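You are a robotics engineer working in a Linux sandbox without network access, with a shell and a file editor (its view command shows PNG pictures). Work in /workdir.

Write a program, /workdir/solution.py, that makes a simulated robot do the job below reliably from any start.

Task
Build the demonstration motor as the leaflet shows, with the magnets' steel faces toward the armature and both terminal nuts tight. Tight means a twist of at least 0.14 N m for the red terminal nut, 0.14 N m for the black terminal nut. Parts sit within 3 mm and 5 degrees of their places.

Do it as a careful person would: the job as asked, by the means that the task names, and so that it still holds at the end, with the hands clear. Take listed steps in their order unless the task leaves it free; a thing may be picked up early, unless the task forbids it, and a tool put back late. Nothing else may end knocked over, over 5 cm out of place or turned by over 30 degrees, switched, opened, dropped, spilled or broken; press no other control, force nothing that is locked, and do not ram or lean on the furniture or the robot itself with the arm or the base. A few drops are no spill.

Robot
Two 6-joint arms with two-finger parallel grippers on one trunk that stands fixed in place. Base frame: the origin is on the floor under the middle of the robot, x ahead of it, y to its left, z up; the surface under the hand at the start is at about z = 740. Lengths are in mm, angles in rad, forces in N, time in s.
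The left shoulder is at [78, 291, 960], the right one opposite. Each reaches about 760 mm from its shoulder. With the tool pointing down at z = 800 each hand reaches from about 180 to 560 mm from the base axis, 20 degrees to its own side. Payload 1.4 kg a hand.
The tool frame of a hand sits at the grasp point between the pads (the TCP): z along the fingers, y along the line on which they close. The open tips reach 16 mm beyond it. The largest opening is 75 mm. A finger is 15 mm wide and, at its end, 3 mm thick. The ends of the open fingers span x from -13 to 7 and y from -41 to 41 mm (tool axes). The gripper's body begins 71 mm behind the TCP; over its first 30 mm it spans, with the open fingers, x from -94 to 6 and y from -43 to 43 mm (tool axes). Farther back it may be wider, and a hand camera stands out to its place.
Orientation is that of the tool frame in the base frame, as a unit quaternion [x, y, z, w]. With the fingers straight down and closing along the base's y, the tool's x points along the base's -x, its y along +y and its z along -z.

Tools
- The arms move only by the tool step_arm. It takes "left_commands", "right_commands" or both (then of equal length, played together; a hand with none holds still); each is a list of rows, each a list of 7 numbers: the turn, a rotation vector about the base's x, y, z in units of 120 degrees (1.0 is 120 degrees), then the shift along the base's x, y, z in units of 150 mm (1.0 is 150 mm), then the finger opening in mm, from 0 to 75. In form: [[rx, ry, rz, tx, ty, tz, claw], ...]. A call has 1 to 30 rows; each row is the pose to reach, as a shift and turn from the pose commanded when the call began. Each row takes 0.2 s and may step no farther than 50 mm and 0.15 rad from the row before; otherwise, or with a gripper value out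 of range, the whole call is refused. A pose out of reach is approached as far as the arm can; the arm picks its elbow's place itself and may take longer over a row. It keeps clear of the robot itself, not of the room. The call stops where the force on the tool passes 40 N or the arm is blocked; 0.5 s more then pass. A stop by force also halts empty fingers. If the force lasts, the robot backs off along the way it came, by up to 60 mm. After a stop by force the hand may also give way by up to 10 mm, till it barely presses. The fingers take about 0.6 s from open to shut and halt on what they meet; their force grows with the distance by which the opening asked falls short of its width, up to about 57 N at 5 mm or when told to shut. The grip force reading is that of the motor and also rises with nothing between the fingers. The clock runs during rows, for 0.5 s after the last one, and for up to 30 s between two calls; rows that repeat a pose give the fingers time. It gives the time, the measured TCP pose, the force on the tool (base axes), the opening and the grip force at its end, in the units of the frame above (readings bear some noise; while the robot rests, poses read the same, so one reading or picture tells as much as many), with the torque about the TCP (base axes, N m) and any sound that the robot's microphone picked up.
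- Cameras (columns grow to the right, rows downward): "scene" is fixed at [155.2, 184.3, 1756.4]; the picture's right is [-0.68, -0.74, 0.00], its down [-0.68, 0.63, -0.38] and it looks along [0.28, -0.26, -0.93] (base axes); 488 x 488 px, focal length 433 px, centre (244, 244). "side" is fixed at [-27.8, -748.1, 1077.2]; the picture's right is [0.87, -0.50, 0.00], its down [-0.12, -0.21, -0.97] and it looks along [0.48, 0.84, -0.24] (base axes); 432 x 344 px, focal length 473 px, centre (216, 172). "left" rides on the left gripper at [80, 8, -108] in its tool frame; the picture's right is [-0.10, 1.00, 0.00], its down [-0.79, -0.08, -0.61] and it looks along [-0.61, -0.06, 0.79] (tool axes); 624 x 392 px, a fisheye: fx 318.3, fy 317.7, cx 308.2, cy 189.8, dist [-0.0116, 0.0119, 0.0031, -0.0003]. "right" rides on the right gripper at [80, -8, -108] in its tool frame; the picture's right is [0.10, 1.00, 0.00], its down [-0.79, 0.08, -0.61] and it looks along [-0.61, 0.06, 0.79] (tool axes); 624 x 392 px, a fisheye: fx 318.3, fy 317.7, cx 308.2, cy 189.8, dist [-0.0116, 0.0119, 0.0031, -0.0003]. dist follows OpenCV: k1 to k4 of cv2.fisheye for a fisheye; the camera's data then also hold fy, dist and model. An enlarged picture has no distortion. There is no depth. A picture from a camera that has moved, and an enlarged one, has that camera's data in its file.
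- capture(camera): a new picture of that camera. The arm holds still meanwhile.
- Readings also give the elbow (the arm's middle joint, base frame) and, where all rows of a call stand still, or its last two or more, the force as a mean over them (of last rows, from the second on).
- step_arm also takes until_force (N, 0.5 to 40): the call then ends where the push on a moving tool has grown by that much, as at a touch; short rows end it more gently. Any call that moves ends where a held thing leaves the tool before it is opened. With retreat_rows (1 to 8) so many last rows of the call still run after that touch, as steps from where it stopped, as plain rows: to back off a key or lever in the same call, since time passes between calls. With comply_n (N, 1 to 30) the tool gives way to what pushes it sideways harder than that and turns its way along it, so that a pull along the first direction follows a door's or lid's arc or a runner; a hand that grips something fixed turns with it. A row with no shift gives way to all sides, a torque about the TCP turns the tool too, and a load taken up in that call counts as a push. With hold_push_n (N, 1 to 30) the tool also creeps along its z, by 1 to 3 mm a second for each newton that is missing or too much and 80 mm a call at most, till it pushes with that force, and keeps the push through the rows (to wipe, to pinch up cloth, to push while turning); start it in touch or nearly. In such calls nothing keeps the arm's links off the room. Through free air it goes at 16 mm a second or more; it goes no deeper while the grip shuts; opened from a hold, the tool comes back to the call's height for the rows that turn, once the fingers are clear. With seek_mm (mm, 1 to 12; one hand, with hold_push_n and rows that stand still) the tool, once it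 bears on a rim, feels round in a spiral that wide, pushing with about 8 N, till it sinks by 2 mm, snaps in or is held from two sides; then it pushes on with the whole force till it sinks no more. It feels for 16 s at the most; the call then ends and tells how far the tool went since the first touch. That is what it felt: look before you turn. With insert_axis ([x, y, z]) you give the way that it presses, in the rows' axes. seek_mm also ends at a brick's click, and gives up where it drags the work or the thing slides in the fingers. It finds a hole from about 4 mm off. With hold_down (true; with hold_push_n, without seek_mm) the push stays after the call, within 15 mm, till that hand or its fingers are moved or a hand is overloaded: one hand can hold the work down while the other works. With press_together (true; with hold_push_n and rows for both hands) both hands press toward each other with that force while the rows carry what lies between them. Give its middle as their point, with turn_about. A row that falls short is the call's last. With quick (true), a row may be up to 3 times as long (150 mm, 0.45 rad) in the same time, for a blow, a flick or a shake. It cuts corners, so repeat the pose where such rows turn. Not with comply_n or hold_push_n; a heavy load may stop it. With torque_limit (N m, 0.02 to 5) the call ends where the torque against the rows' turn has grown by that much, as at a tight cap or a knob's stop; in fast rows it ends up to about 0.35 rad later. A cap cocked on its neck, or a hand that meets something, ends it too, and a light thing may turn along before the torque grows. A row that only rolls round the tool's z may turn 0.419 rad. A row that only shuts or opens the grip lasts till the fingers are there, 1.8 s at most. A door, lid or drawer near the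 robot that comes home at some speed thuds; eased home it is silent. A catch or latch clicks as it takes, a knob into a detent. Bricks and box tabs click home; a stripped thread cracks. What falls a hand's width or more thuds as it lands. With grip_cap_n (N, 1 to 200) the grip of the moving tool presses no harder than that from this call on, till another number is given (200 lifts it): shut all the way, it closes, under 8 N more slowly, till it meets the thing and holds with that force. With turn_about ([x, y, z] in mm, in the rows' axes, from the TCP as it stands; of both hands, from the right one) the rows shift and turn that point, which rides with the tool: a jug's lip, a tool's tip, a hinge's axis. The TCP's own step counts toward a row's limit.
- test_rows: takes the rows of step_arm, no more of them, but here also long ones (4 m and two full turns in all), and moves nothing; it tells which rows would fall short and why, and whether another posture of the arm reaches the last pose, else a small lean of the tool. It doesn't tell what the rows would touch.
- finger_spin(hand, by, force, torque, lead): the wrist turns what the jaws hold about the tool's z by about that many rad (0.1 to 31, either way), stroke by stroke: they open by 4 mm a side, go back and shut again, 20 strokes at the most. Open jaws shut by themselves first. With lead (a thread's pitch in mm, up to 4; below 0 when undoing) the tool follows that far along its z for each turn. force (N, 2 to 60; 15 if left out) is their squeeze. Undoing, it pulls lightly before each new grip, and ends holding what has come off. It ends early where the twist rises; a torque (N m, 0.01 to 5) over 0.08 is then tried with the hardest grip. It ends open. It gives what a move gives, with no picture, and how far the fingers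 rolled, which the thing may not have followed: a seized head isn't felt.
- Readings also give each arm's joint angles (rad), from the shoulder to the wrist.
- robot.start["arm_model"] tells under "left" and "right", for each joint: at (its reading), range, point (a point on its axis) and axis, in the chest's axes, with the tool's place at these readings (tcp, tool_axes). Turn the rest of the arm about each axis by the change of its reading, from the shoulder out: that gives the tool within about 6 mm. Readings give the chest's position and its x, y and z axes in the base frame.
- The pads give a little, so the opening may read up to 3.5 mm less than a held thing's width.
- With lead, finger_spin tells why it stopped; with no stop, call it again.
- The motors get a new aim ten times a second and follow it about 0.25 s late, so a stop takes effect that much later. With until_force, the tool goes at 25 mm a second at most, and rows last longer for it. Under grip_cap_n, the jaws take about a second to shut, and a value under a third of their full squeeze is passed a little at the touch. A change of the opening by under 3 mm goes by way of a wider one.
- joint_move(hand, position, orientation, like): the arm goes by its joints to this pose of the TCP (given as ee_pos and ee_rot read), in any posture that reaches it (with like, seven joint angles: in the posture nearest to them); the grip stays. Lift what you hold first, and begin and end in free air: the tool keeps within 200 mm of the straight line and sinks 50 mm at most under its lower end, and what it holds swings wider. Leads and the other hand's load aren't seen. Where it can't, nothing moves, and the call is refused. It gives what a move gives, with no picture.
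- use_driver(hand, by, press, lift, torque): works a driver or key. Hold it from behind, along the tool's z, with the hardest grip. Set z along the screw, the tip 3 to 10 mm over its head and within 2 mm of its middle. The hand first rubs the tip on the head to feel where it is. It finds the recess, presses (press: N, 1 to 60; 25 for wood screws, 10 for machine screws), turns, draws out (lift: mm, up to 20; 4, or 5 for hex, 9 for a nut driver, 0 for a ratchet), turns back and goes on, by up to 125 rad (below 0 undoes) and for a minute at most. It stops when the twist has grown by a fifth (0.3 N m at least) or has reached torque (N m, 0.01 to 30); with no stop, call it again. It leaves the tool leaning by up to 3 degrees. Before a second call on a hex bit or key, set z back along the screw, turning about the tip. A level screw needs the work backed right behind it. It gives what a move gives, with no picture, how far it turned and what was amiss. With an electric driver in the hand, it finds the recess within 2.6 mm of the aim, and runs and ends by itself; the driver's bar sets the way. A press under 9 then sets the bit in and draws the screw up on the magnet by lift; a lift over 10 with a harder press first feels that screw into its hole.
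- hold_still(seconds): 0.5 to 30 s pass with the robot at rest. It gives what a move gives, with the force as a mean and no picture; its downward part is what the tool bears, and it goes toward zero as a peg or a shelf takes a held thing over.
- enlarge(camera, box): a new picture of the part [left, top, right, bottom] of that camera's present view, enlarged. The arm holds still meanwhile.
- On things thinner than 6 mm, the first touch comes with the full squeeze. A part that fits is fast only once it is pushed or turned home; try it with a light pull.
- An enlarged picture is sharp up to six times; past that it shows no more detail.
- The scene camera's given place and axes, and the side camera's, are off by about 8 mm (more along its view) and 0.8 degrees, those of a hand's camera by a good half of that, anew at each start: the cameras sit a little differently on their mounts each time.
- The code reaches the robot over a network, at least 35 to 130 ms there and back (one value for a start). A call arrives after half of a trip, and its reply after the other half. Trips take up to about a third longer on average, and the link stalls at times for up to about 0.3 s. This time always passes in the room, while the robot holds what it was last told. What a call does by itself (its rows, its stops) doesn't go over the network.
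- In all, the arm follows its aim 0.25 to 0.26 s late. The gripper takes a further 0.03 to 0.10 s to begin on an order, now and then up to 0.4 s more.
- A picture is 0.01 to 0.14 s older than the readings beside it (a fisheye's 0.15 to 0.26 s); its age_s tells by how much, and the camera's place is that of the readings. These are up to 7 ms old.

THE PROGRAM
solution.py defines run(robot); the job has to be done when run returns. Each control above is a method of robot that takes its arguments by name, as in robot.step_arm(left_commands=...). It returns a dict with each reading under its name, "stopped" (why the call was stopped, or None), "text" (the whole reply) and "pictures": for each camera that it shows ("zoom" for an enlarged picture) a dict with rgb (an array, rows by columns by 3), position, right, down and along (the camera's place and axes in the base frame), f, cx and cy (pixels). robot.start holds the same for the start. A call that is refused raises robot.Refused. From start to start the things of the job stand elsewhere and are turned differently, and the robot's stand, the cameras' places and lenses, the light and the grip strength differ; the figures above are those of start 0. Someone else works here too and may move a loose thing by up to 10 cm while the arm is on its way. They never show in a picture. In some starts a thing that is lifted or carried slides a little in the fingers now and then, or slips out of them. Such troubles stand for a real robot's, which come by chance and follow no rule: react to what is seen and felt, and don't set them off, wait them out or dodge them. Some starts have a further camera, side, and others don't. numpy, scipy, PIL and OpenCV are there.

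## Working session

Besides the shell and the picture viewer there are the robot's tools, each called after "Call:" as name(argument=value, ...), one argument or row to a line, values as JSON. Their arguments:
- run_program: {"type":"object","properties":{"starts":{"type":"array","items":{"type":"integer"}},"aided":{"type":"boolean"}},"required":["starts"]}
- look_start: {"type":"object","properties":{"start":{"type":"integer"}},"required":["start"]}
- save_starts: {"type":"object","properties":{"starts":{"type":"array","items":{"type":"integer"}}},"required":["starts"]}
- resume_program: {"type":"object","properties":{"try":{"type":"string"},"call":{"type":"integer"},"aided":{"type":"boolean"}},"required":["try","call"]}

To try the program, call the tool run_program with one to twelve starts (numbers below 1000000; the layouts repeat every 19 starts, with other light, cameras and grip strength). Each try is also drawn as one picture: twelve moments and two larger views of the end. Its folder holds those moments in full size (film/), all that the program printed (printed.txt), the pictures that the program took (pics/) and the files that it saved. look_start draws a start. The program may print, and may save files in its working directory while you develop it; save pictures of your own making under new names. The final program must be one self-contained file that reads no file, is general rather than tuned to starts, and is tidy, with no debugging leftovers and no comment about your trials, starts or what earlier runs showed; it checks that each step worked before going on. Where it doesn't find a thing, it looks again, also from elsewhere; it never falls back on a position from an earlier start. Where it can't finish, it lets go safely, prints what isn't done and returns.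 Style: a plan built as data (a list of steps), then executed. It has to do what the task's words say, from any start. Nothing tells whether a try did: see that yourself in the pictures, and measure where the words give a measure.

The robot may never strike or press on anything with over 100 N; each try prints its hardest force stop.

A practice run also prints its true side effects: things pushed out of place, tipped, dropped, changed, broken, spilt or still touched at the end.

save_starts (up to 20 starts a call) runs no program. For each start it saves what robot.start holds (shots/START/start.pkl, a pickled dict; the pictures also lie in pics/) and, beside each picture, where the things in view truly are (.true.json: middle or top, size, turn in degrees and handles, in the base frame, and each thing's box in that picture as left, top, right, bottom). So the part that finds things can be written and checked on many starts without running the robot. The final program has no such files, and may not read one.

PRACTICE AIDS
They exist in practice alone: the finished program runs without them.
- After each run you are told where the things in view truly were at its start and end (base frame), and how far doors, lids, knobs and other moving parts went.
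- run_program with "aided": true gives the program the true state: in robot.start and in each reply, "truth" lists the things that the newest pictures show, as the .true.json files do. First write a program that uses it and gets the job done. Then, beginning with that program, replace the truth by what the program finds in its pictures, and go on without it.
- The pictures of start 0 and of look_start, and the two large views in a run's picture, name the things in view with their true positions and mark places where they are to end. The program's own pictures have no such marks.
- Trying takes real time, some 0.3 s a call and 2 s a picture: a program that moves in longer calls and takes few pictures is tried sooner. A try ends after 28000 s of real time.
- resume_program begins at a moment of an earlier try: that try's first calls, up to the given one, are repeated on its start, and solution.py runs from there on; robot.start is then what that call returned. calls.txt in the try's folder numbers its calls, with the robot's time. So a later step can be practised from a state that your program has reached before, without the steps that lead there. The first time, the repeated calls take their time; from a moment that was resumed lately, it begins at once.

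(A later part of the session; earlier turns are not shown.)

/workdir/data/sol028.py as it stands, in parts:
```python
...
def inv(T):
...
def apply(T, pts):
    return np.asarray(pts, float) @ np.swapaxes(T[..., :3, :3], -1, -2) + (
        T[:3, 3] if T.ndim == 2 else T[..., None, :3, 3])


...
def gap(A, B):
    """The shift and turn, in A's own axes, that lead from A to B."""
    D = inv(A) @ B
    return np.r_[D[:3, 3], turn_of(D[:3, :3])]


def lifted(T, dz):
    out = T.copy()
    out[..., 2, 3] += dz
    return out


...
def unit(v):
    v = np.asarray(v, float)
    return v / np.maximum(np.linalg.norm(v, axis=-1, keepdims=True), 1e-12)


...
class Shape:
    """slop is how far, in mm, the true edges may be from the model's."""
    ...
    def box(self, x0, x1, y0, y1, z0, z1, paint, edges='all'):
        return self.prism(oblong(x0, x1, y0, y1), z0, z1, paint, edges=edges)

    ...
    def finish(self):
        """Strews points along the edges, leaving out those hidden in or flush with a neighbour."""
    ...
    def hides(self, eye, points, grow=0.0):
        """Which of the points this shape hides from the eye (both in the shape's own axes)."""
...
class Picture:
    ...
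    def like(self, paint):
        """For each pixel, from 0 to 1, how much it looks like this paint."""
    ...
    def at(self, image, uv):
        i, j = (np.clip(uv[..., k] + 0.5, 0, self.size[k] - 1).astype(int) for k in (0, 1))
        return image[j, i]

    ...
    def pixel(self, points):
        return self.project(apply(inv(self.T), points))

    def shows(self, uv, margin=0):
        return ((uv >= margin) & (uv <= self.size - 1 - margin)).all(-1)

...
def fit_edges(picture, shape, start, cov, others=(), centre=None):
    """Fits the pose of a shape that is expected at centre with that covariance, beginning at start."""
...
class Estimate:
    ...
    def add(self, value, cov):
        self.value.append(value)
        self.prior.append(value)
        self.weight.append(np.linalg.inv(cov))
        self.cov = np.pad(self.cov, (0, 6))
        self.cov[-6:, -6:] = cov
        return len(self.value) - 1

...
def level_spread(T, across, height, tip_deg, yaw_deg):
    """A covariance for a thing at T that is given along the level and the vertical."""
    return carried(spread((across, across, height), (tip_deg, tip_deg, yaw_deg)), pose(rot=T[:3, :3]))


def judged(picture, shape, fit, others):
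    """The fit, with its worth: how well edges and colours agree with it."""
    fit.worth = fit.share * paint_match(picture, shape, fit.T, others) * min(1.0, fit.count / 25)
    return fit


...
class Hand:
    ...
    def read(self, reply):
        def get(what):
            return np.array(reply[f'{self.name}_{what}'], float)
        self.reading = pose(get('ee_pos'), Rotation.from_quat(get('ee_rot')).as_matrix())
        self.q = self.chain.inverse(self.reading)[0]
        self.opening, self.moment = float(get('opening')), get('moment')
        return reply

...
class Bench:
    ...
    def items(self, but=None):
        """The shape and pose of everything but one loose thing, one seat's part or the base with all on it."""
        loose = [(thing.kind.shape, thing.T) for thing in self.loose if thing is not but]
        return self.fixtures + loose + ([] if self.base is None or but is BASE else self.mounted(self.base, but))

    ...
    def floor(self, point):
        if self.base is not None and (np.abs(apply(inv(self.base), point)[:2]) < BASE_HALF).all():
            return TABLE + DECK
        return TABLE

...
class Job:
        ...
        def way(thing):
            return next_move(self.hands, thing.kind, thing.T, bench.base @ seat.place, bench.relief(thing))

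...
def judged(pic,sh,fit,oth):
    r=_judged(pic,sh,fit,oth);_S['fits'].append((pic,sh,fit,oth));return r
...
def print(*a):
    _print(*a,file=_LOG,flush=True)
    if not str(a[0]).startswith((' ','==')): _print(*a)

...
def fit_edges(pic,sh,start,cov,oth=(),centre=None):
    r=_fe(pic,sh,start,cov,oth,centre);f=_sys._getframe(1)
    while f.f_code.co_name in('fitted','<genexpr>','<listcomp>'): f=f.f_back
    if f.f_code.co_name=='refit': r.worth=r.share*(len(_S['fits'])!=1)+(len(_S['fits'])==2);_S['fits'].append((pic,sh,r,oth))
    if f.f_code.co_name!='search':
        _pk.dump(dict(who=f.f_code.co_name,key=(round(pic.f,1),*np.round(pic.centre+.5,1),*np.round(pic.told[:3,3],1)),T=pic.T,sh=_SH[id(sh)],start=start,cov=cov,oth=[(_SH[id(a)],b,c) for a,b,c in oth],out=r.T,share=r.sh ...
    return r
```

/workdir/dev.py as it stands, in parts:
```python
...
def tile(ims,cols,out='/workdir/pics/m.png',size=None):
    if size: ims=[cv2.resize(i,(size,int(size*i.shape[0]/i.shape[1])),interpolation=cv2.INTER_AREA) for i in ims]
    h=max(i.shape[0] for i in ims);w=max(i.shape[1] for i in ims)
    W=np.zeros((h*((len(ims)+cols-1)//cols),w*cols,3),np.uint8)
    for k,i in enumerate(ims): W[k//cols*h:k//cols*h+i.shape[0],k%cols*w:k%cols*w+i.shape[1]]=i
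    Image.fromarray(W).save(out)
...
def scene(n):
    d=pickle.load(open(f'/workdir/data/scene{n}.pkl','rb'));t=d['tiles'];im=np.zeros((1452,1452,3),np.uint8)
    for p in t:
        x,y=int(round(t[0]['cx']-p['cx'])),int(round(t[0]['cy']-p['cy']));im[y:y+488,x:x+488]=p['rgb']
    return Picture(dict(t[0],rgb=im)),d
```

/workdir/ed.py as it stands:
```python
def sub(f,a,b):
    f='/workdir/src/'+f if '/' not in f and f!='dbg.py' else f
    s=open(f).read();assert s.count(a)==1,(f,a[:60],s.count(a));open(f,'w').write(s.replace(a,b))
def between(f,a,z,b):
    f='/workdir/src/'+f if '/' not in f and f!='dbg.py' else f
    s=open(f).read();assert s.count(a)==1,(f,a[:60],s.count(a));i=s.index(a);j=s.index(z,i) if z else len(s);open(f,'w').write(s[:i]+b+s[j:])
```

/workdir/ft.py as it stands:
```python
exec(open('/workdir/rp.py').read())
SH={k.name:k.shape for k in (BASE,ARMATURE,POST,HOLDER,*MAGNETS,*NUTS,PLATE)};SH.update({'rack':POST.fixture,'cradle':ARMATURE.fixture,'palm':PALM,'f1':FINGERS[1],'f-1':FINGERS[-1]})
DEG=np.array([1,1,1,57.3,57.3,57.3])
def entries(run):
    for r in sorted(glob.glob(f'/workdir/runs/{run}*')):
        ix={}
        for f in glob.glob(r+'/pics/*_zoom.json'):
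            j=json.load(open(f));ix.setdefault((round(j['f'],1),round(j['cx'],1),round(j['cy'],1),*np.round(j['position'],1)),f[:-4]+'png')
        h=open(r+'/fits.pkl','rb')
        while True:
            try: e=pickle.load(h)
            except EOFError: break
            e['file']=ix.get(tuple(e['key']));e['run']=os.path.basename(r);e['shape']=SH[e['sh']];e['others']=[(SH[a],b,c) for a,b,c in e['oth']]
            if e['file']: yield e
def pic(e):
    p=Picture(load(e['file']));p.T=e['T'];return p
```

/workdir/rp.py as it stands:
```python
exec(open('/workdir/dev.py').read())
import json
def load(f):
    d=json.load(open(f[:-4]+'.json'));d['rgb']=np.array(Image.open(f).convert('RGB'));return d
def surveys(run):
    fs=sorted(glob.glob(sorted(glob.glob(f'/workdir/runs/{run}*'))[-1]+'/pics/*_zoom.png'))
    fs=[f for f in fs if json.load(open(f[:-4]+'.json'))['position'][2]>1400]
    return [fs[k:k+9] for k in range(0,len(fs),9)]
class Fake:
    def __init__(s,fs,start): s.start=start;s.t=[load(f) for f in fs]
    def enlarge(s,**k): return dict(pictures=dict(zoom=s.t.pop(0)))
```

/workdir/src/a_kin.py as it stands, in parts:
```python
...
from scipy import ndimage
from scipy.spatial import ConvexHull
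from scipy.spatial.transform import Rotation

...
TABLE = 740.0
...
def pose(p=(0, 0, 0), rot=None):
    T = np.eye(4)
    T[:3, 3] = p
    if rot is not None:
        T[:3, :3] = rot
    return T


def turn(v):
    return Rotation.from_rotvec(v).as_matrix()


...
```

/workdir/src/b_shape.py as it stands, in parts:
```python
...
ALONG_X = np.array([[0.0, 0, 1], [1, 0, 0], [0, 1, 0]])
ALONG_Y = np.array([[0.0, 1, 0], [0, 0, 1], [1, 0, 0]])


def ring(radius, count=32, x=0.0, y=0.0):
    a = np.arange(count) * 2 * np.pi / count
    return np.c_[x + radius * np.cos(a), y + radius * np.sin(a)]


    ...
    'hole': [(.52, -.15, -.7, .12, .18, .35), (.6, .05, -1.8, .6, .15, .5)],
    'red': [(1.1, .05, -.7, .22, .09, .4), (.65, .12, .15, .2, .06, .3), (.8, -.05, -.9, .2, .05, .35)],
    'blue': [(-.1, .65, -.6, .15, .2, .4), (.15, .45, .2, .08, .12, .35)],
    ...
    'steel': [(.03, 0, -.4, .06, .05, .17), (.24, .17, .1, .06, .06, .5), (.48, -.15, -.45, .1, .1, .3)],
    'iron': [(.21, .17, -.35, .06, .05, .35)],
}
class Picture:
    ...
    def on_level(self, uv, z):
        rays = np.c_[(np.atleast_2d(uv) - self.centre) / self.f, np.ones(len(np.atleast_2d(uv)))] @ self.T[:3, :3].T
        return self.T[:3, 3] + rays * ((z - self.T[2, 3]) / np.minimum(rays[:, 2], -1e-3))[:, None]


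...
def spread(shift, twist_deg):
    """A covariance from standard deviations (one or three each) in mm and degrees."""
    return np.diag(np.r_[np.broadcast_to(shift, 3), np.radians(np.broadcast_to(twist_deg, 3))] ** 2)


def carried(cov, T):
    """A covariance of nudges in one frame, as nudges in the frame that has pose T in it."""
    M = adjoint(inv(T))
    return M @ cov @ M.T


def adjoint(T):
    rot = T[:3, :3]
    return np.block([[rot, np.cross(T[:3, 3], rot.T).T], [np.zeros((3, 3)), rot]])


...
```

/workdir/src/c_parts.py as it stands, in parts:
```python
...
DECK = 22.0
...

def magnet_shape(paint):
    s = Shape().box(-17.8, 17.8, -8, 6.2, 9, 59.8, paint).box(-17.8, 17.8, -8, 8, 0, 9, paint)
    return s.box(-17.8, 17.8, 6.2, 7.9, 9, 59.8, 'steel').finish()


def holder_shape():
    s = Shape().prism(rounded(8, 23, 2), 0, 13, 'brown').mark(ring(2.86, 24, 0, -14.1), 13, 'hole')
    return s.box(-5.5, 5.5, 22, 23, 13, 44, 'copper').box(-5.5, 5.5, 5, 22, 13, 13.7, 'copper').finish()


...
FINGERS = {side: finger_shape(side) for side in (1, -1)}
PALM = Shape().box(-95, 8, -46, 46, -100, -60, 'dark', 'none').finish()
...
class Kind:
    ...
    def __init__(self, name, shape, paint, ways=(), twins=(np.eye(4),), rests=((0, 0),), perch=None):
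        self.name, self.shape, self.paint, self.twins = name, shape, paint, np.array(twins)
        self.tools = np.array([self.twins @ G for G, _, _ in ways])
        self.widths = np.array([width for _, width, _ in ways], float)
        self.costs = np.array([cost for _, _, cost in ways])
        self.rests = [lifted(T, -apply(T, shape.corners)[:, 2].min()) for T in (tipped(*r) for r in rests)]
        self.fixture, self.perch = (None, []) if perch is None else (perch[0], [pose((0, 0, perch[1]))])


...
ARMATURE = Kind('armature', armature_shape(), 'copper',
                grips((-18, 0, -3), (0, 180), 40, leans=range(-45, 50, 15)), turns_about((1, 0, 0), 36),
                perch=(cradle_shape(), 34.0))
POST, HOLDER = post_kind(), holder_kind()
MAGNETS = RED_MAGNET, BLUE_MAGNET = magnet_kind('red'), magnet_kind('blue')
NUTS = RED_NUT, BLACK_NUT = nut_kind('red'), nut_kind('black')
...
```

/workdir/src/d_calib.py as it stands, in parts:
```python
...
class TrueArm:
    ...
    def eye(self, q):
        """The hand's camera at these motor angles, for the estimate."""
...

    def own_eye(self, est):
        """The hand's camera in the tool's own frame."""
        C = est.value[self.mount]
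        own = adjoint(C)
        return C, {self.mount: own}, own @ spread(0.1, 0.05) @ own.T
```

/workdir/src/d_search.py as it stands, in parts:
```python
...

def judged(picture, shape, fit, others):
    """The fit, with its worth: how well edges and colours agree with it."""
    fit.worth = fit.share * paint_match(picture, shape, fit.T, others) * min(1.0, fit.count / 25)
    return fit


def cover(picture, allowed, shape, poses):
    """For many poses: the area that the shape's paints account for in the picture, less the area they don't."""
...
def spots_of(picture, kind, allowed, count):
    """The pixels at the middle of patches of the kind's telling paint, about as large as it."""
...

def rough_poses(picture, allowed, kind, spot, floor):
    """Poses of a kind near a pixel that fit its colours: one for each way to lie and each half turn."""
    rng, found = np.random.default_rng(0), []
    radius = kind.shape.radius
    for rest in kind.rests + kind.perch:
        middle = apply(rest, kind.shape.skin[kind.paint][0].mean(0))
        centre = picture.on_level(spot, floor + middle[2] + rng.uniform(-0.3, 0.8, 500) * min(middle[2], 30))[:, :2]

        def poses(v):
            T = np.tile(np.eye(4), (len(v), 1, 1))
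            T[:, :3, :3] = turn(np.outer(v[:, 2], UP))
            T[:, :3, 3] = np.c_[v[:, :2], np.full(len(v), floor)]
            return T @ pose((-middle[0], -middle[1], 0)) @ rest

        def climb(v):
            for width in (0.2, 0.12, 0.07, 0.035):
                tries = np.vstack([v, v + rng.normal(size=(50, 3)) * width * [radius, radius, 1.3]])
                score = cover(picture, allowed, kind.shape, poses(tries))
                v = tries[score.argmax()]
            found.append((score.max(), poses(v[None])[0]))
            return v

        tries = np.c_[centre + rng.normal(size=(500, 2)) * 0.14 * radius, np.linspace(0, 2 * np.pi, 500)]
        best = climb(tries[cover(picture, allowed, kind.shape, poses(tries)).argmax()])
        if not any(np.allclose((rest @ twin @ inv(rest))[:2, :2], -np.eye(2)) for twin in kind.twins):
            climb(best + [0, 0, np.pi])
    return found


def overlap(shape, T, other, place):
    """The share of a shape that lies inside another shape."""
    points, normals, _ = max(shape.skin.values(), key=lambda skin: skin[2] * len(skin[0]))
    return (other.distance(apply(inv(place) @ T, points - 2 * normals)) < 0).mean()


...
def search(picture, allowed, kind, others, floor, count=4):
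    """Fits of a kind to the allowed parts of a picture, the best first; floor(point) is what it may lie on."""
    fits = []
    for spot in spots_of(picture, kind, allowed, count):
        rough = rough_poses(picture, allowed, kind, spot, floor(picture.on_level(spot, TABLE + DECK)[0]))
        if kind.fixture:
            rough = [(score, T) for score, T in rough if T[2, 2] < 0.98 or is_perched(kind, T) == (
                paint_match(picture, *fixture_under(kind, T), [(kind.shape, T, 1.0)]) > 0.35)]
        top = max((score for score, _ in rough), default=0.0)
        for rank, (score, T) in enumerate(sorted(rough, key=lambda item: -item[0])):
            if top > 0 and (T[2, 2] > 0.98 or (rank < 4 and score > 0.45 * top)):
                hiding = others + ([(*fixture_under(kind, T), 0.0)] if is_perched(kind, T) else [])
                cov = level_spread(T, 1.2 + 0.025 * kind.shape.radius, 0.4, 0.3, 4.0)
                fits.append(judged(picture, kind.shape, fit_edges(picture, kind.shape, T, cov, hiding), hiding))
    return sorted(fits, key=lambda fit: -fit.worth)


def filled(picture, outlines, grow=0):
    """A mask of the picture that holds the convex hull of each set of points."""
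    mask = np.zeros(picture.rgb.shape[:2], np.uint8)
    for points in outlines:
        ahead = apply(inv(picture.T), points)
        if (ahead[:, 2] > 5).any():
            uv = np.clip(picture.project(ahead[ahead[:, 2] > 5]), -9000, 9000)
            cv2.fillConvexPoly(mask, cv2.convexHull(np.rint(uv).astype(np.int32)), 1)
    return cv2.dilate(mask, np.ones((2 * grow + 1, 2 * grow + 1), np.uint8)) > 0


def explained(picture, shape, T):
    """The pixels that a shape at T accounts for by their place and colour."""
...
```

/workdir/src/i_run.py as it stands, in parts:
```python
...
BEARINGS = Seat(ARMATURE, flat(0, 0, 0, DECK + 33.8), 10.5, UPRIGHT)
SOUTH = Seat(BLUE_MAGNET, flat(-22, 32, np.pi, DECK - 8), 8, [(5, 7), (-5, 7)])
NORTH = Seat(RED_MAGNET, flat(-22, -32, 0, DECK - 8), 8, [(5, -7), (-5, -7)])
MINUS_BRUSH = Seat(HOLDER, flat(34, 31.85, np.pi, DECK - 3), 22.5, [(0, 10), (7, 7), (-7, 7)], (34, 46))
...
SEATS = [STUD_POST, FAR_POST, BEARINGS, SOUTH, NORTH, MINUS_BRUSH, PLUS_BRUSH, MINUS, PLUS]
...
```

View /workdir/pics/m.png

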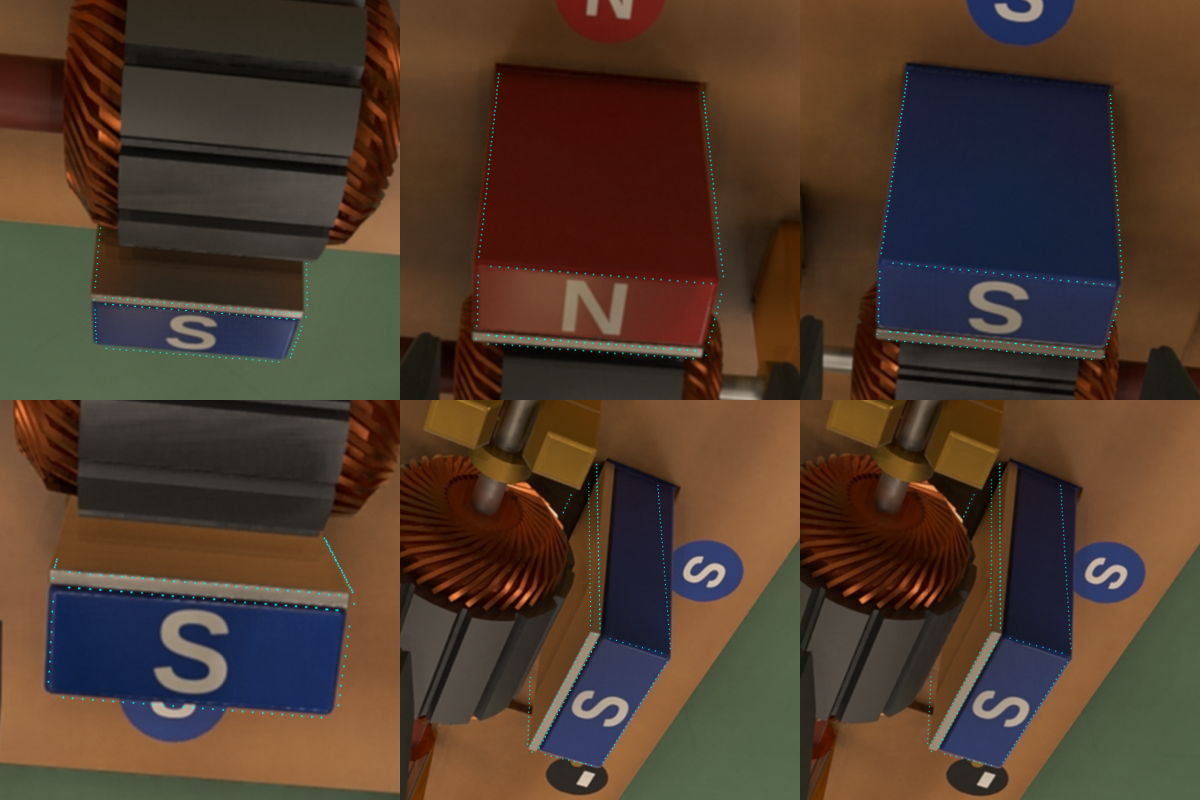

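```bash
cd /workdir; python3 - <<'E'
from ed import *
between('c_parts.py','def magnet_shape','def holder_shape','''def magnet_shape(paint):
    s = Shape(0.3).box(-17.8, 17.8, -7.7, 6.1, 9, 59.9, paint).box(-17.8, 17.8, -7.7, 7.9, 0.1, 9, paint)
    return s.box(-17.9, 17.9, 6.1, 8, 9, 59.9, 'steel').finish()


''')
sub('i_run.py','np.pi, DECK - 8), 8,','np.pi, DECK - 8.5), 8.5,')
sub('i_run.py','0, DECK - 8), 8,','0, DECK - 8.5), 8.5,')
E
cat > r5.py <<'E'
exec(open('/workdir/ft.py').read())
seen=set();n45=0;last=None
for e in entries('028'):
    if e['who']=='sight_base' and (last is None or last['file']!=e['file'] or e['share']>last['share']): last=e
    if e['who']!='sight_seat' or e['file'] in seen: continue
    seen.add(e['file'])
    if '45' in e['run'] and 'blue' in e['sh']:
        n45+=1
        if 4<n45<58: continue
    base=last['out'];D=inv(base)@e['start']
    seat=min((s for s in SEATS if s.kind.name==e['sh']),key=lambda s:np.linalg.norm((s.place-D)[:3,3]))
    p=pic(e);sh=seat.kind.shape;o=e['others'];row=[]
    for dz in (0,-3,-seat.depth):
        T=lifted(base@seat.place,dz)
        h=judged(p,sh,fit_edges(p,sh,T,level_spread(T,.5,.5,.8,.8),o),o)
        if dz==0:
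            a=[judged(p,sh,fit_edges(p,sh,lifted(T,up),level_spread(T,1.5,1.5,2.5,2.5),o),o) for up in (0,3,seat.depth)]
            row.append(f"{h.worth:.2f}/{h.share:.2f} {(gap(T,h.T)*DEG).round(1)} | "+' '.join(f'{x.worth:.2f}({(x.T-T)[2,3]:.1f})' for x in a)+' |')
        else: row.append(f"{h.worth:.2f}({(h.T-T)[2,3]:.1f})")
    print(e['run'][-2:],e['sh'][:7],*row)
E
python3 r5.py | sed 's/  */ /g; s/\[ /[/g; s/ \]/]/g'
```

```text
43 post 0.59/0.61 [-0.2 -0. 0.3 -0. -0. -0.] | 0.61(0.8) 0.61(1.0) 0.42(12.1) | 0.50(-0.3) 0.45(0.4)
43 post 0.59/0.60 [-0.1 -0.1 0.3 -0. -0. -0.] | 0.59(0.6) 0.56(1.7) 0.55(11.1) | 0.44(-0.2) 0.36(-0.6)
43 armatur 0.49/0.58 [-1. 0.5 -0.3 -0.2 -0. 0.1] | 0.48(0.2) 0.47(0.3) 0.13(11.4) | 0.46(1.4) 0.20(0.2)
43 blue ma 0.72/0.95 [-0.2 0.3 -0.5 0.5 -0.3 0.2] | 0.72(-0.5) 0.72(-0.5) 0.71(-0.3) | 0.72(1.9) 0.10(-1.5)
43 red mag 0.44/0.88 [0.7 0.2 -0.8 -0.5 -0.1 0.] | 0.44(-1.3) 0.44(-1.1) 0.25(14.0) | 0.44(1.1) 0.12(0.2)
43 brush h 0.65/0.69 [-0.5 -0.4 0.2 -0.6 0.2 -0.1] | 0.64(0.0) 0.67(3.4) 0.16(24.0) | 0.61(1.5) 0.00(0.0)
43 brush h 0.61/0.70 [-0.2 0.1 0.7 0.4 0.1 0.3] | 0.60(0.9) 0.55(3.0) 0.30(21.6) | 0.52(1.2) 0.32(0.0)
43 black n 0.61/0.64 [-0.2 0. -0.3 -0. 0.3 0.] | 0.61(-0.5) 0.59(0.7) 0.57(1.1) | 0.58(0.6) 0.56(1.1)
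43 red nut 0.64/0.83 [-0.4 0.3 -0.3 0.2 0.6 0.1] | 0.61(-0.4) 0.62(0.2) 0.62(0.5) | 0.54(1.1) 0.50(1.5)
44 post 0.72/0.74 [0.3 -0.2 0.1 -0.3 -0.2 -0.4] | 0.73(1.6) 0.73(2.1) 0.57(10.6) | 0.67(-0.3) 0.49(0.7)
44 post 0.84/0.86 [-0.5 -0.4 -0.5 -0.1 -0.2 0.] | 0.85(-0.8) 0.85(-0.6) 0.35(11.4) | 0.83(1.1) 0.49(0.4)
44 armatur 0.60/0.70 [0.4 0.1 0.3 -0.1 -0.1 0.1] | 0.56(0.4) 0.56(0.5) 0.21(10.9) | 0.48(1.4) 0.28(-0.0)
44 blue ma 0.84/0.86 [0.2 0.4 -0.3 0.2 0. 0.2] | 0.89(-0.0) 0.89(0.1) 0.61(6.7) | 0.79(1.6) 0.32(-0.2)
44 red mag 0.43/0.86 [-0. 0.4 -0.5 -0. 0.3 0.3] | 0.42(-1.4) 0.43(-0.7) 0.29(5.9) | 0.41(1.2) 0.10(0.2)
44 brush h 0.66/0.71 [-0.4 0.4 0.1 -0.8 -0.2 -0.1] | 0.66(0.6) 0.68(1.0) 0.17(23.2) | 0.66(1.3) 0.00(0.0)
44 brush h 0.63/0.68 [0.2 -0.3 0.5 -1.5 -0.4 -0.1] | 0.62(1.1) 0.63(3.5) 0.24(20.7) | 0.61(1.4) 0.00(0.0)
44 black n 0.72/0.82 [-0.3 -0.2 0.3 0. -0.1 0.1] | 0.69(1.4) 0.69(1.8) 0.68(2.0) | 0.64(0.8) 0.47(1.3)
44 red nut 0.62/0.88 [-0.2 -0.2 -0.2 -0.1 0. -0.1] | 0.62(0.0) 0.60(0.3) 0.59(0.5) | 0.56(1.7) 0.16(0.1)
45 post 0.64/0.67 [-0.1 -0.1 0.6 -0.6 0. 0.3] | 0.64(0.9) 0.63(3.0) 0.34(13.2) | 0.61(0.7) 0.49(0.6)
45 post 0.62/0.63 [-0.2 -0.1 0.1 -0.1 -0. 0.1] | 0.63(-0.1) 0.65(4.8) 0.54(12.3) | 0.50(-0.3) 0.45(0.7)
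45 armatur 0.53/0.62 [0.5 0.5 0.2 -0. -0.1 0.] | 0.52(0.3) 0.52(0.4) 0.20(9.3) | 0.45(1.5) 0.27(0.3)
45 blue ma 0.71/0.86 [-0.1 0.2 -0.4 0. -0.3 0.2] | 0.71(-0.7) 0.70(-0.3) 0.70(0.6) | 0.70(0.7) 0.51(0.2)
45 blue ma 0.72/0.87 [-0.1 0.3 -0.4 -0. -0.3 0.1] | 0.74(-1.9) 0.73(-1.1) 0.43(7.6) | 0.72(0.7) 0.50(0.3)
45 blue ma 0.72/0.87 [-0.1 0.2 -0.3 0. -0.3 0.2] | 0.72(-0.5) 0.72(-0.2) 0.72(0.8) | 0.64(0.3) 0.54(0.3)
45 blue ma 0.71/0.86 [-0.1 0.2 -0.4 0.1 -0.3 0.1] | 0.74(-2.0) 0.73(-1.0) 0.43(7.4) | 0.72(0.7) 0.50(0.3)
45 blue ma 0.71/0.87 [-0. -0.1 -0.4 -0.2 -0. -0.] | 0.72(-1.9) 0.71(-1.2) 0.47(6.2) | 0.70(0.6) 0.48(0.2)
45 blue ma 0.68/0.87 [-0.1 0.2 -0.4 0.1 -0.2 0.4] | 0.67(-0.7) 0.68(-0.3) 0.69(0.7) | 0.67(0.7) 0.49(0.5)
45 blue ma 0.75/0.89 [-0.1 0.2 -0.4 -0.2 -0.2 0.4] | 0.75(-1.8) 0.75(-1.0) 0.39(6.6) | 0.73(0.6) 0.50(0.2)
45 blue ma 0.74/0.88 [0. 0.1 -0.3 0.3 0. 0.2] | 0.74(-0.5) 0.74(-0.1) 0.74(0.9) | 0.67(0.4) 0.54(0.4)
45 blue ma 0.73/0.87 [-0. -0.3 -0.3 -0.2 0. 0.1] | 0.75(-1.8) 0.73(-1.1) 0.43(7.1) | 0.73(0.6) 0.50(0.2)
45 blue ma 0.69/0.87 [0. 0.2 -0.4 0.2 -0.1 0.4] | 0.68(-0.6) 0.69(-0.3) 0.69(0.7) | 0.63(0.3) 0.48(0.5)
45 blue ma 0.74/0.88 [-0. 0. -0.4 -0.1 -0.1 0.3] | 0.75(-1.9) 0.74(-1.1) 0.44(7.0) | 0.73(0.6) 0.50(0.2)
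45 blue ma 0.68/0.86 [0.1 0.2 -0.4 0.1 -0. -0.1] | 0.66(-0.7) 0.67(-0.4) 0.68(0.4) | 0.59(0.5) 0.47(0.5)
45 blue ma 0.74/0.89 [-0.1 0.1 -0.4 -0.1 -0.1 -0.1] | 0.74(-1.9) 0.73(-1.3) 0.39(6.7) | 0.72(0.6) 0.50(0.2)
45 blue ma 0.70/0.89 [-0.1 0.1 -0.4 0.3 -0.2 0.1] | 0.69(-0.6) 0.70(-0.3) 0.70(0.7) | 0.69(0.7) 0.50(0.5)
45 red mag 0.53/0.87 [0.3 0.1 -0.6 -0.2 0. -0.5] | 0.54(-0.9) 0.54(-0.8) 0.40(5.2) | 0.55(1.2) 0.16(-0.2)
45 brush h 0.67/0.72 [-0.5 -0.1 0. -1.9 -0.1 -0.3] | 0.68(-0.2) 0.63(5.0) 0.19(21.6) | 0.66(1.4) 0.00(0.0)
45 brush h 0.62/0.68 [0.1 -0.1 0.7 -1.6 -0.1 0.] | 0.66(2.9) 0.63(3.3) 0.17(24.3) | 0.52(1.2) 0.00(0.0)
45 brush h 0.69/0.77 [0. -0.3 0.4 -0. 0. -0.2] | 0.68(1.1) 0.67(1.4) 0.13(20.5) | 0.39(0.6) 0.38(0.1)
45 black n 0.66/0.72 [-0. 0.2 -0.1 0.4 -0.5 0.1] | 0.62(-0.5) 0.60(0.1) 0.59(2.0) | 0.58(0.7) 0.58(1.2)
45 red nut 0.66/0.81 [-0.2 -0. -0.1 -0.1 0.3 0.] | 0.63(0.3) 0.65(0.8) 0.64(1.1) | 0.61(1.0) 0.52(1.6)
46 post 0.60/0.61 [-0. -0.1 0.3 -0. -0.2 0.] | 0.60(0.5) 0.60(0.8) 0.56(11.8) | 0.55(0.5) 0.46(0.0)
46 post 0.60/0.63 [0.3 0. 0. -0.3 0.1 -0.1] | 0.57(0.0) 0.61(2.7) 0.45(13.0) | 0.58(0.7) 0.49(0.3)
46 armatur 0.53/0.63 [0.3 0.3 0.2 -0. -0.2 -0.] | 0.52(0.3) 0.52(0.3) 0.22(10.8) | 0.45(1.3) 0.20(-0.4)
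46 blue ma 0.81/0.84 [0.1 0.2 -0.3 0.8 0.1 0.5] | 0.83(-0.4) 0.83(-0.3) 0.62(4.7) | 0.80(2.2) 0.48(-1.8)
46 red mag 0.42/0.92 [0. -0.6 -0.2 -0.7 -0.1 -0.5] | 0.41(-0.1) 0.42(-0.1) 0.24(10.3) | 0.39(2.2) 0.15(0.3)
46 brush h 0.72/0.80 [-0.2 0.7 -0.5 -0. 0.2 -0.2] | 0.68(-1.3) 0.64(5.4) 0.37(17.9) | 0.68(0.4) 0.36(-0.1)
46 brush h 0.62/0.68 [-0. 0.4 0.2 -0.6 -0.7 -0.1] | 0.65(2.6) 0.67(3.2) 0.20(23.8) | 0.62(1.0) 0.00(0.0)
46 black n 0.64/0.69 [-0.4 0.1 0. 0. 0.1 -0.] | 0.64(0.3) 0.63(0.8) 0.62(1.1) | 0.61(0.8) 0.58(1.1)
46 red nut 0.49/0.87 [-0.1 0.1 -0.4 0.1 0.1 -0.1] | 0.49(-0.6) 0.49(-0.5) 0.49(-0.4) | 0.15(-0.4) 0.12(0.6)
47 post 0.76/0.78 [-0.4 0.2 0.4 0.3 -0. -0.1] | 0.78(1.2) 0.77(1.4) 0.42(13.7) | 0.68(0.7) 0.63(0.6)
48 post 0.60/0.62 [0.3 -0.2 0.3 -0.2 -0.2 0.5] | 0.60(0.6) 0.61(3.0) 0.48(11.4) | 0.53(0.6) 0.35(-0.6)
48 post 0.63/0.65 [0.2 -0. 0.2 -0.1 0. 0.4] | 0.63(0.4) 0.63(1.0) 0.51(11.6) | 0.62(0.6) 0.43(-0.5)
48 armatur 0.54/0.65 [-0.8 -0. 0. 0. 0.2 -0.1] | 0.54(0.2) 0.54(0.3) 0.16(10.3) | 0.49(1.7) 0.18(-0.2)
48 blue ma 0.89/0.92 [-0.3 0.6 0. 0.7 -0. -0.1] | 0.90(0.2) 0.90(0.3) 0.68(6.9) | 0.73(1.3) 0.33(0.0)
48 red mag 0.89/0.94 [0.2 0.3 -0.7 0.9 0.1 -0.] | 0.88(-0.7) 0.88(-0.6) 0.88(-0.4) | 0.89(1.4) 0.16(-0.4)
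48 brush h 0.58/0.78 [-0.5 0.2 0.6 -0.4 -0.1 0.2] | 0.56(0.9) 0.60(1.2) 0.35(18.5) | 0.52(0.5) 0.30(-0.1)
48 brush h 0.68/0.75 [0.4 -0.4 0. -0.6 -0.1 -0.] | 0.69(0.1) 0.68(0.6) 0.18(23.7) | 0.70(1.4) 0.00(0.0)
48 black n 0.53/0.64 [-0.2 0.1 0.1 0.3 -0.3 0.1] | 0.60(-0.8) 0.58(0.7) 0.54(1.4) | 0.50(-0.0) 0.45(0.4)
48 red nut 0.66/0.86 [-0.1 -0.1 -0.2 -0.1 -0.5 -0.] | 0.66(-0.2) 0.66(0.1) 0.65(0.3) | 0.19(-0.7) 0.19(-0.1)
```

```bash
cd /workdir; cat > r6.py <<'E'
exec(open('/workdir/ft.py').read())
from collections import defaultdict
best={}
for e in entries(sys.argv[1]):
    if e['who'] in('sight_seat','sight_part','refit') and not('45' in e['run'] and 45<e['v']<350):
        k=(e['file'],e['sh'])
        if k not in best or e['share']>best[k]['share']: best[k]=e
S=defaultdict(list)
for e in best.values():
    if e['share']<.55: continue
    p=pic(e);T=e['out'];sh=e['shape'];eye=apply(inv(T),p.T[:3,3])
    for paint,(pts,nr,area) in sh.skin.items():
        sight=unit(eye-pts);f=(sight*nr).sum(1);uv=p.pixel(apply(T,pts));ix=np.flatnonzero((f>.15)&p.shows(uv))
        for o,pl,gr in [(sh,T,-.04),*e['others']]:
            rel=inv(pl)@T;ix=ix[~o.hides(apply(rel,eye),apply(rel,(pts+.3*sight)[ix]),gr)]
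        if len(ix)>3: l=p.at(p.like(paint),uv[ix]);S[e['sh'][-6:],paint].append((l.mean(),p.at(p.tints,uv[ix]),l,e['run'][-2:]))
from scipy.cluster.vq import kmeans2
for k,v in sorted(S.items()):
    m=np.array([x[0] for x in v]);t=np.vstack([x[1][x[2]<.3] for x in v]);n=sum(len(x[2]) for x in v)
    print(k,len(v),np.percentile(m,(0,10,50)).round(2),end=' ')
    if len(t)>.1*n:
        c,lab=kmeans2((t*[1,1,.35]).astype(float),3,seed=0,minit='++')
        for j in range(3):
            if (lab==j).sum()>.03*n: print(f'| {(lab==j).sum()/n:.2f}',np.median(t[lab==j],0),t[lab==j].std(0),end='')
    print()
E
python3 r6.py 028 | sed 's/  */ /g; s/\[ /[/g; s/ \]/]/g'
```

```text
('ck nut', 'black') 20 [0.69 0.82 0.92] 
('ck nut', 'hole') 20 [0.65 0.87 0.94] 
('ed nut', 'hole') 21 [0.57 0.59 0.8] 
('ed nut', 'red') 21 [0.48 0.55 0.71] | 0.03 [1.09 -0.31 -1.] [0.27 0.16 0.32]| 0.12 [1.32 -0.23 -1.28] [0.1 0.06 0.16]
('holder', 'brown') 60 [0.74 0.82 0.92] 
('holder', 'copper') 60 [0.7 0.74 0.89] 
('holder', 'hole') 59 [0.36 0.55 0.98] 
('magnet', 'blue') 34 [0.4 0.55 0.91] 
('magnet', 'red') 26 [0.33 0.34 0.56] | 0.24 [1.3 -0.22 -1.26] [0.05 0.05 0.09]
('magnet', 'steel') 60 [0.58 0.8 0.99] 
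('mature', 'brass') 21 [0.74 0.83 0.92] 
('mature', 'brown') 21 [0.77 0.78 0.86] 
('mature', 'copper') 21 [0.77 0.77 0.83] 
('mature', 'iron') 21 [0.32 0.33 0.47] | 0.22 [0.24 0.19 -1.64] [0.05 0.04 0.21]| 0.07 [0.55 -0.05 -1.26] [0.1 0.15 0.31]| 0.06 [0.31 0.01 -0.66] [0.13 0.04 0.16]
('mature', 'steel') 21 [0.79 0.82 0.87] 
('post', 'brass') 65 [0.65 0.8 0.94] 
```

```bash
cd /workdir; cp -r src data/src028; python3 - <<'E'
from ed import *
# paints
sub('b_shape.py',"""(.65, .12, .15, .2, .06, .3), (.8, -.05, -.9, .2, .05, .35)],""","""(.65, .12, .15, .2, .06, .3), (.8, -.05, -.9, .2, .05, .35),
            (1.3, -.22, -1.25, .13, .08, .3)],""")
sub('b_shape.py',"""'iron': [(.21, .17, -.35, .06, .05, .35)],""","""'iron': [(.21, .17, -.35, .06, .05, .35), (.24, .19, -1.5, .06, .05, .3)],""")
sub('d_calib.py','''

    def own_eye(self, est):
        """The hand's camera in the tool's own frame."""
        C = est.value[self.mount]
        own = adjoint(C)
        return C, {self.mount: own}, own @ spread(0.1, 0.05) @ own.T
''','\n')
sub('a_kin.py','from scipy.spatial import ConvexHull\n','')
sub('b_shape.py','ALONG_Y = np.array([[0.0, 1, 0], [0, 0, 1], [1, 0, 0]])\n','')
# search
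between('d_search.py','def rough_poses','def overlap','''def jolted(T, point, steps):
    """T after each of these shifts and turns (along the base's axes) of a point that it carries."""
    centre, moves = apply(T, point), np.tile(np.eye(4), (len(steps), 1, 1))
    moves[:, :3, :3] = turn(steps[:, 3:])
    moves[:, :3, 3] = centre + steps[:, :3] - moves[:, :3, :3] @ centre
    return moves @ T


def climbed(picture, allowed, kind, T, tip, rng):
    """The pose near T that covers the kind's colours best, with its cover; tip is 0 if the thing stays level."""
    freedom = np.array([kind.shape.radius, kind.shape.radius, 0, tip, tip, 1.3])
    for width in (0.2, 0.12, 0.07, 0.035):
        steps = np.vstack([np.zeros(6), rng.normal(size=(150 if tip else 50, 6)) * width * freedom])
        tries = jolted(T, kind.heart, steps)
        score = cover(picture, allowed, kind.shape, tries)
        T = tries[score.argmax()]
    return score.max(), T


def resting_poses(picture, allowed, kind, spot, floor):
    """Poses of a kind near a pixel that fit its colours: one for each way to lie and each half turn."""
    rng, found = np.random.default_rng(0), []
    for rest in kind.rests + kind.perch:
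        heart = apply(rest, kind.heart)
        steps = np.zeros((500, 6))
        steps[:, :2] = picture.on_level(spot, floor + heart[2] + rng.uniform(-0.3, 0.8, 500) * min(heart[2], 30))[:, :2]
        steps[:, :2] += rng.normal(size=(500, 2)) * 0.14 * kind.shape.radius - heart[:2]
        steps[:, 5] = np.linspace(0, 2 * np.pi, 500)
        tries = jolted(lifted(rest, floor), kind.heart, steps)
        found.append(climbed(picture, allowed, kind, tries[cover(picture, allowed, kind.shape, tries).argmax()], 0, rng))
        if not any(np.allclose((rest @ twin @ inv(rest))[:2, :2], -np.eye(2)) for twin in kind.twins):
            about = jolted(found[-1][1], kind.heart, np.array([[0, 0, 0, 0, 0, np.pi]]))[0]
            found.append(climbed(picture, allowed, kind, about, 0, rng))
    return found


def tumbled_poses(picture, allowed, kind, spot, floor):
    """Poses of a kind near a pixel that fit its colours, turned any way, as when it leans on something."""
    rng, radius = np.random.default_rng(0), kind.shape.radius
    centre = picture.on_level(spot, floor + min(0.6 * radius, 25))[0]
    steps = np.c_[rng.normal(size=(3000, 3)) * [0.12 * radius, 0.12 * radius, 0], Rotation.random(3000, 0).as_rotvec()]
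    tries = jolted(pose(centre - kind.heart), kind.heart, steps)
    score, found = cover(picture, allowed, kind.shape, tries), []
    for _ in range(12):
        T = tries[score.argmax()]
        found.append(climbed(picture, allowed, kind, T, 1.3, rng))
        alike = np.einsum('nij,kij->nk', tries[:, :3, :3], (T @ kind.twins)[:, :3, :3]).max(1)
        score[alike > 1 + 2 * np.cos(0.5)] = -np.inf
    return found


''')
sub('d_search.py','rough = rough_poses(','rough = resting_poses(')
sub('d_search.py','''def filled(picture''','''def tumbled_search(picture, allowed, kind, others, floor, count=2):
    """As search, for a thing that may lean any way."""
    fits = []
    for spot in spots_of(picture, kind, allowed, count):
        for score, T in tumbled_poses(picture, allowed, kind, spot, floor(picture.on_level(spot, TABLE + DECK)[0])):
            if score > 0:
                for width in (1.0, 0.5):
                    fit = fit_edges(picture, kind.shape, T, free_spread(picture, kind, T, width), others)
                    T = fit.T
                fits.append(judged(picture, kind.shape, fit, others))
    return sorted(fits, key=lambda fit: -fit.worth)


def filled(picture''')
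sub('d_search.py','''def judged(''','''def free_spread(picture, kind, T, width=1.0):
    """A covariance for a thing at T that may be turned a little any way, and be nearer or farther."""
    sight = unit(apply(inv(T), picture.T[:3, 3]) - kind.heart)
    cov = spread(1.5 * width, 6 * width)
    cov[:3, :3] += (7 * width) ** 2 * np.outer(sight, sight)
    return carried(cov, pose(-kind.heart))


def judged(''')
sub('c_parts.py','''        self.tools = np.array([self.twins @ G''','''        self.heart = shape.skin[paint][0].mean(0)
        self.tools = np.array([self.twins @ G''')
E
cat > r7.py <<'E'
exec(open('/workdir/ft.py').read())
K={k.name:k for k in (ARMATURE,POST,HOLDER,*MAGNETS,*NUTS)}
best={}
for e in entries('028'):
    if e['who']=='sight_part' and not('45' in e['run'] and 35<e['v']<350):
        k=(e['file'],e['sh'])
        if k not in best or e['share']>best[k]['share']: best[k]=e
for e in list(best.values())[::2]:
    p=pic(e);k=K[e['sh']];T=e['out'];t=time.time()
    near=filled(p,[apply(T,k.shape.middle)+np.c_[ring(k.shape.radius+25,12),np.zeros(12)],apply(T,k.shape.corners)],20)
    for o,P,_ in e['others']:
        near&=~(explained(p,o,P) if o not in (PALM,*FINGERS.values()) else filled(p,[apply(P,s[2]) for s in o.solids],5))
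    ref=judged(p,k.shape,fit_edges(p,k.shape,T,spread(.3,.3),e['others']),e['others'])
    f=tumbled_search(p,near,k,e['others'],lambda q:740.,1)
    if not f: print(e['sh'],'none');continue
    a=min(np.linalg.norm(gap(T@w,f[0].T)[3:]) for w in k.twins)*57.3
    print(e['run'][-2:],e['sh'],f'ref {ref.worth:.2f} got {f[0].worth:.2f} ang {a:.0f}',(apply(f[0].T,k.shape.middle)-apply(T,k.shape.middle)).round(0),f'{time.time()-t:.1f}s')
E
python3 r7.py
```

```text
43 post ref 0.64 got 0.39 ang 59 [ 11.  -1. -12.] 1.1s
43 armature ref 0.57 got 0.59 ang 1 [ 0.  0. -0.] 1.7s
43 red magnet ref 0.79 got 0.76 ang 0 [-0. -0.  0.] 1.4s
43 brush holder ref 0.78 got 0.42 ang 47 [-2.  1. -4.] 1.3s
43 black nut ref 0.70 got 0.68 ang 4 [-0. -0. -1.] 1.0s
44 post ref 0.78 got 0.52 ang 25 [ 2. -0. -0.] 1.3s
44 post ref 0.79 got 0.41 ang 180 [-0. -0. -2.] 1.3s
44 blue magnet ref 0.77 got 0.77 ang 0 [-0.  0.  0.] 1.4s
44 red magnet ref 0.80 got 0.82 ang 0 [-0.  0.  0.] 1.5s
44 brush holder ref 0.80 got 0.80 ang 0 [ 0. -0.  0.] 1.7s
44 brush holder ref 0.73 got 0.73 ang 0 [ 0. -0.  0.] 1.6s
44 black nut ref 0.71 got 0.68 ang 2 [-0.  0.  1.] 1.0s
45 post ref 0.73 got 0.70 ang 3 [-1.  0. -0.] 1.1s
45 armature ref 0.54 got 0.49 ang 3 [ 1. -0. -1.] 1.8s
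45 red magnet ref 0.75 got 0.78 ang 180 [-0. -0.  0.] 1.4s
45 brush holder ref 0.81 got 0.81 ang 0 [-0.  0.  0.] 1.5s
45 brush holder ref 0.80 got 0.80 ang 0 [-0.  0.  0.] 1.6s
45 red nut ref 0.74 got 0.70 ang 2 [-0.  1.  1.] 1.0s
46 post ref 0.70 got 0.67 ang 1 [-1.  0.  1.] 1.1s
46 blue magnet ref 0.82 got 0.77 ang 180 [-0. -0.  0.] 1.4s
46 brush holder ref 0.76 got 0.76 ang 1 [0. 0. 1.] 1.4s
46 brush holder ref 0.75 got 0.73 ang 0 [ 0. -0.  1.] 1.5s
46 red nut ref 0.77 got 0.40 ang 16 [-2. -0.  2.] 0.9s
47 post ref 0.67 got 0.40 ang 45 [ 2.  0. -1.] 1.2s
48 post ref 0.66 got 0.35 ang 15 [ 8.  0. -8.] 1.1s
48 blue magnet ref 0.81 got 0.82 ang 1 [ 0. -0. -0.] 1.4s
48 red magnet ref 0.63 got 0.79 ang 138 [  6. -58. -36.] 1.4s
48 brush holder ref 0.78 got 0.79 ang 0 [-0.  0. -0.] 1.5s
48 brush holder ref 0.83 got 0.83 ang 0 [0. 0. 0.] 1.6s
48 red nut ref 0.72 got 0.53 ang 7 [ 1.  1. -2.] 0.9s
```

```bash
cd /workdir; python3 - <<'E'
import json,glob,collections
c=collections.defaultdict(list)
for f in sorted(glob.glob('/workdir/shots/*/pics/*scene.true.json')):
    d=json.load(open(f))
    for t in (d if isinstance(d,list) else d.get('things',d)):
        if t.get('tilt',0)>20 and t['name']!='armature': c[t['name'],t['tilt']].append(f.split('/')[3])
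print(dict(c), len(glob.glob('/workdir/shots/*')))
E
cat > r8.py <<'E'
exec(open('/workdir/ft.py').read())
ims=[];seen=set()
for e in entries('028'):
    if e['who']=='sight_part' and 'magnet' in e['sh'] and (e['run'][-2:],e['v']) in (('45',33),('44',72),('48',49),('48',36)) and e['file'] not in seen:
        seen.add(e['file']);p=pic(e);T=e['out'];T=fit_edges(p,e['shape'],T,level_spread(T,2,.5,.3,2),e['others']).T
        k=16;X,Y=np.meshgrid(np.arange(-19*k,19*k)/k,-np.arange(-9*k,9*k)/k)
        uv=p.pixel(apply(T,np.dstack([X,Y,np.full(X.shape,59.95)])))
        im=cv2.remap(p.rgb,uv.astype(np.float32),None,cv2.INTER_CUBIC)
        w=(im.min(2)>0.6*np.percentile(im.min(2),99))&(np.abs(X)<8)&(Y<5.6)&(Y>-7.4)
        cs=max(cv2.findContours(w.astype(np.uint8),cv2.RETR_EXTERNAL,cv2.CHAIN_APPROX_NONE)[0],key=len);a=cv2.approxPolyDP(cs,5,True)[:,0]
        print(e['sh'],[(round(float(X[j,i]),1),round(float(Y[j,i]),1)) for i,j in a]);ims.append(im)
tile(ims,2)
E
python3 r8.py
```

```text
{('red terminal nut', 90): ['3']} 20
red magnet [(-4.4, 4.6), (-4.6, -5.6), (-2.8, -5.6), (-2.6, 1.9), (1.6, -5.5), (4.1, -5.7), (4.1, 4.5), (2.3, 4.4), (2.2, -3.0), (-2.1, 4.4)]
blue magnet [(-2.4, 4.0), (-4.0, 2.5), (-3.8, 0.0), (-2.4, -1.1), (1.4, -2.1), (2.2, -3.4), (1.4, -4.4), (-0.6, -4.6), (-1.8, -4.2), (-2.9, -3.1), (-4.5, -3.4), (-4.3, -4.4), (-3.3, -5.5), (-1.5, -6.2), (0.8, -6.2), (2.9, -5.7), (4.2, -3.9), (3.8, -1.4), (2.7, -0.6), (-1.4, 0.6), (-2.0, 1.9), (-1.1, 2.6), (0.6, 2.6), (2.0, 1.5), (3.7, 1.7), (4.0, 2.0), (3.6, 2.9), (2.8, 3.8), (1.1, 4.3)]
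blue magnet [(-2.4, 4.0), (-4.1, 2.5), (-3.9, 0.1), (-2.6, -1.0), (1.4, -2.1), (2.1, -3.6), (1.2, -4.4), (-0.9, -4.5), (-3.1, -3.1), (-4.6, -3.4), (-4.4, -4.2), (-3.4, -5.4), (-2.1, -6.0), (0.4, -6.2), (2.7, -5.6), (4.1, -3.9), (3.8, -1.6), (2.4, -0.5), (-1.5, 0.6), (-2.1, 1.9), (-1.1, 2.6), (0.2, 2.7), (1.3, 2.3), (1.9, 1.5), (3.8, 1.9), (3.4, 2.9), (1.1, 4.2)]
red magnet [(-4.5, 4.2), (-4.6, -5.9), (-2.8, -5.9), (-2.7, 1.6), (1.6, -5.9), (4.1, -5.9), (4.2, 4.2), (2.3, 4.1), (2.3, -3.3), (-2.0, 4.1)]
```

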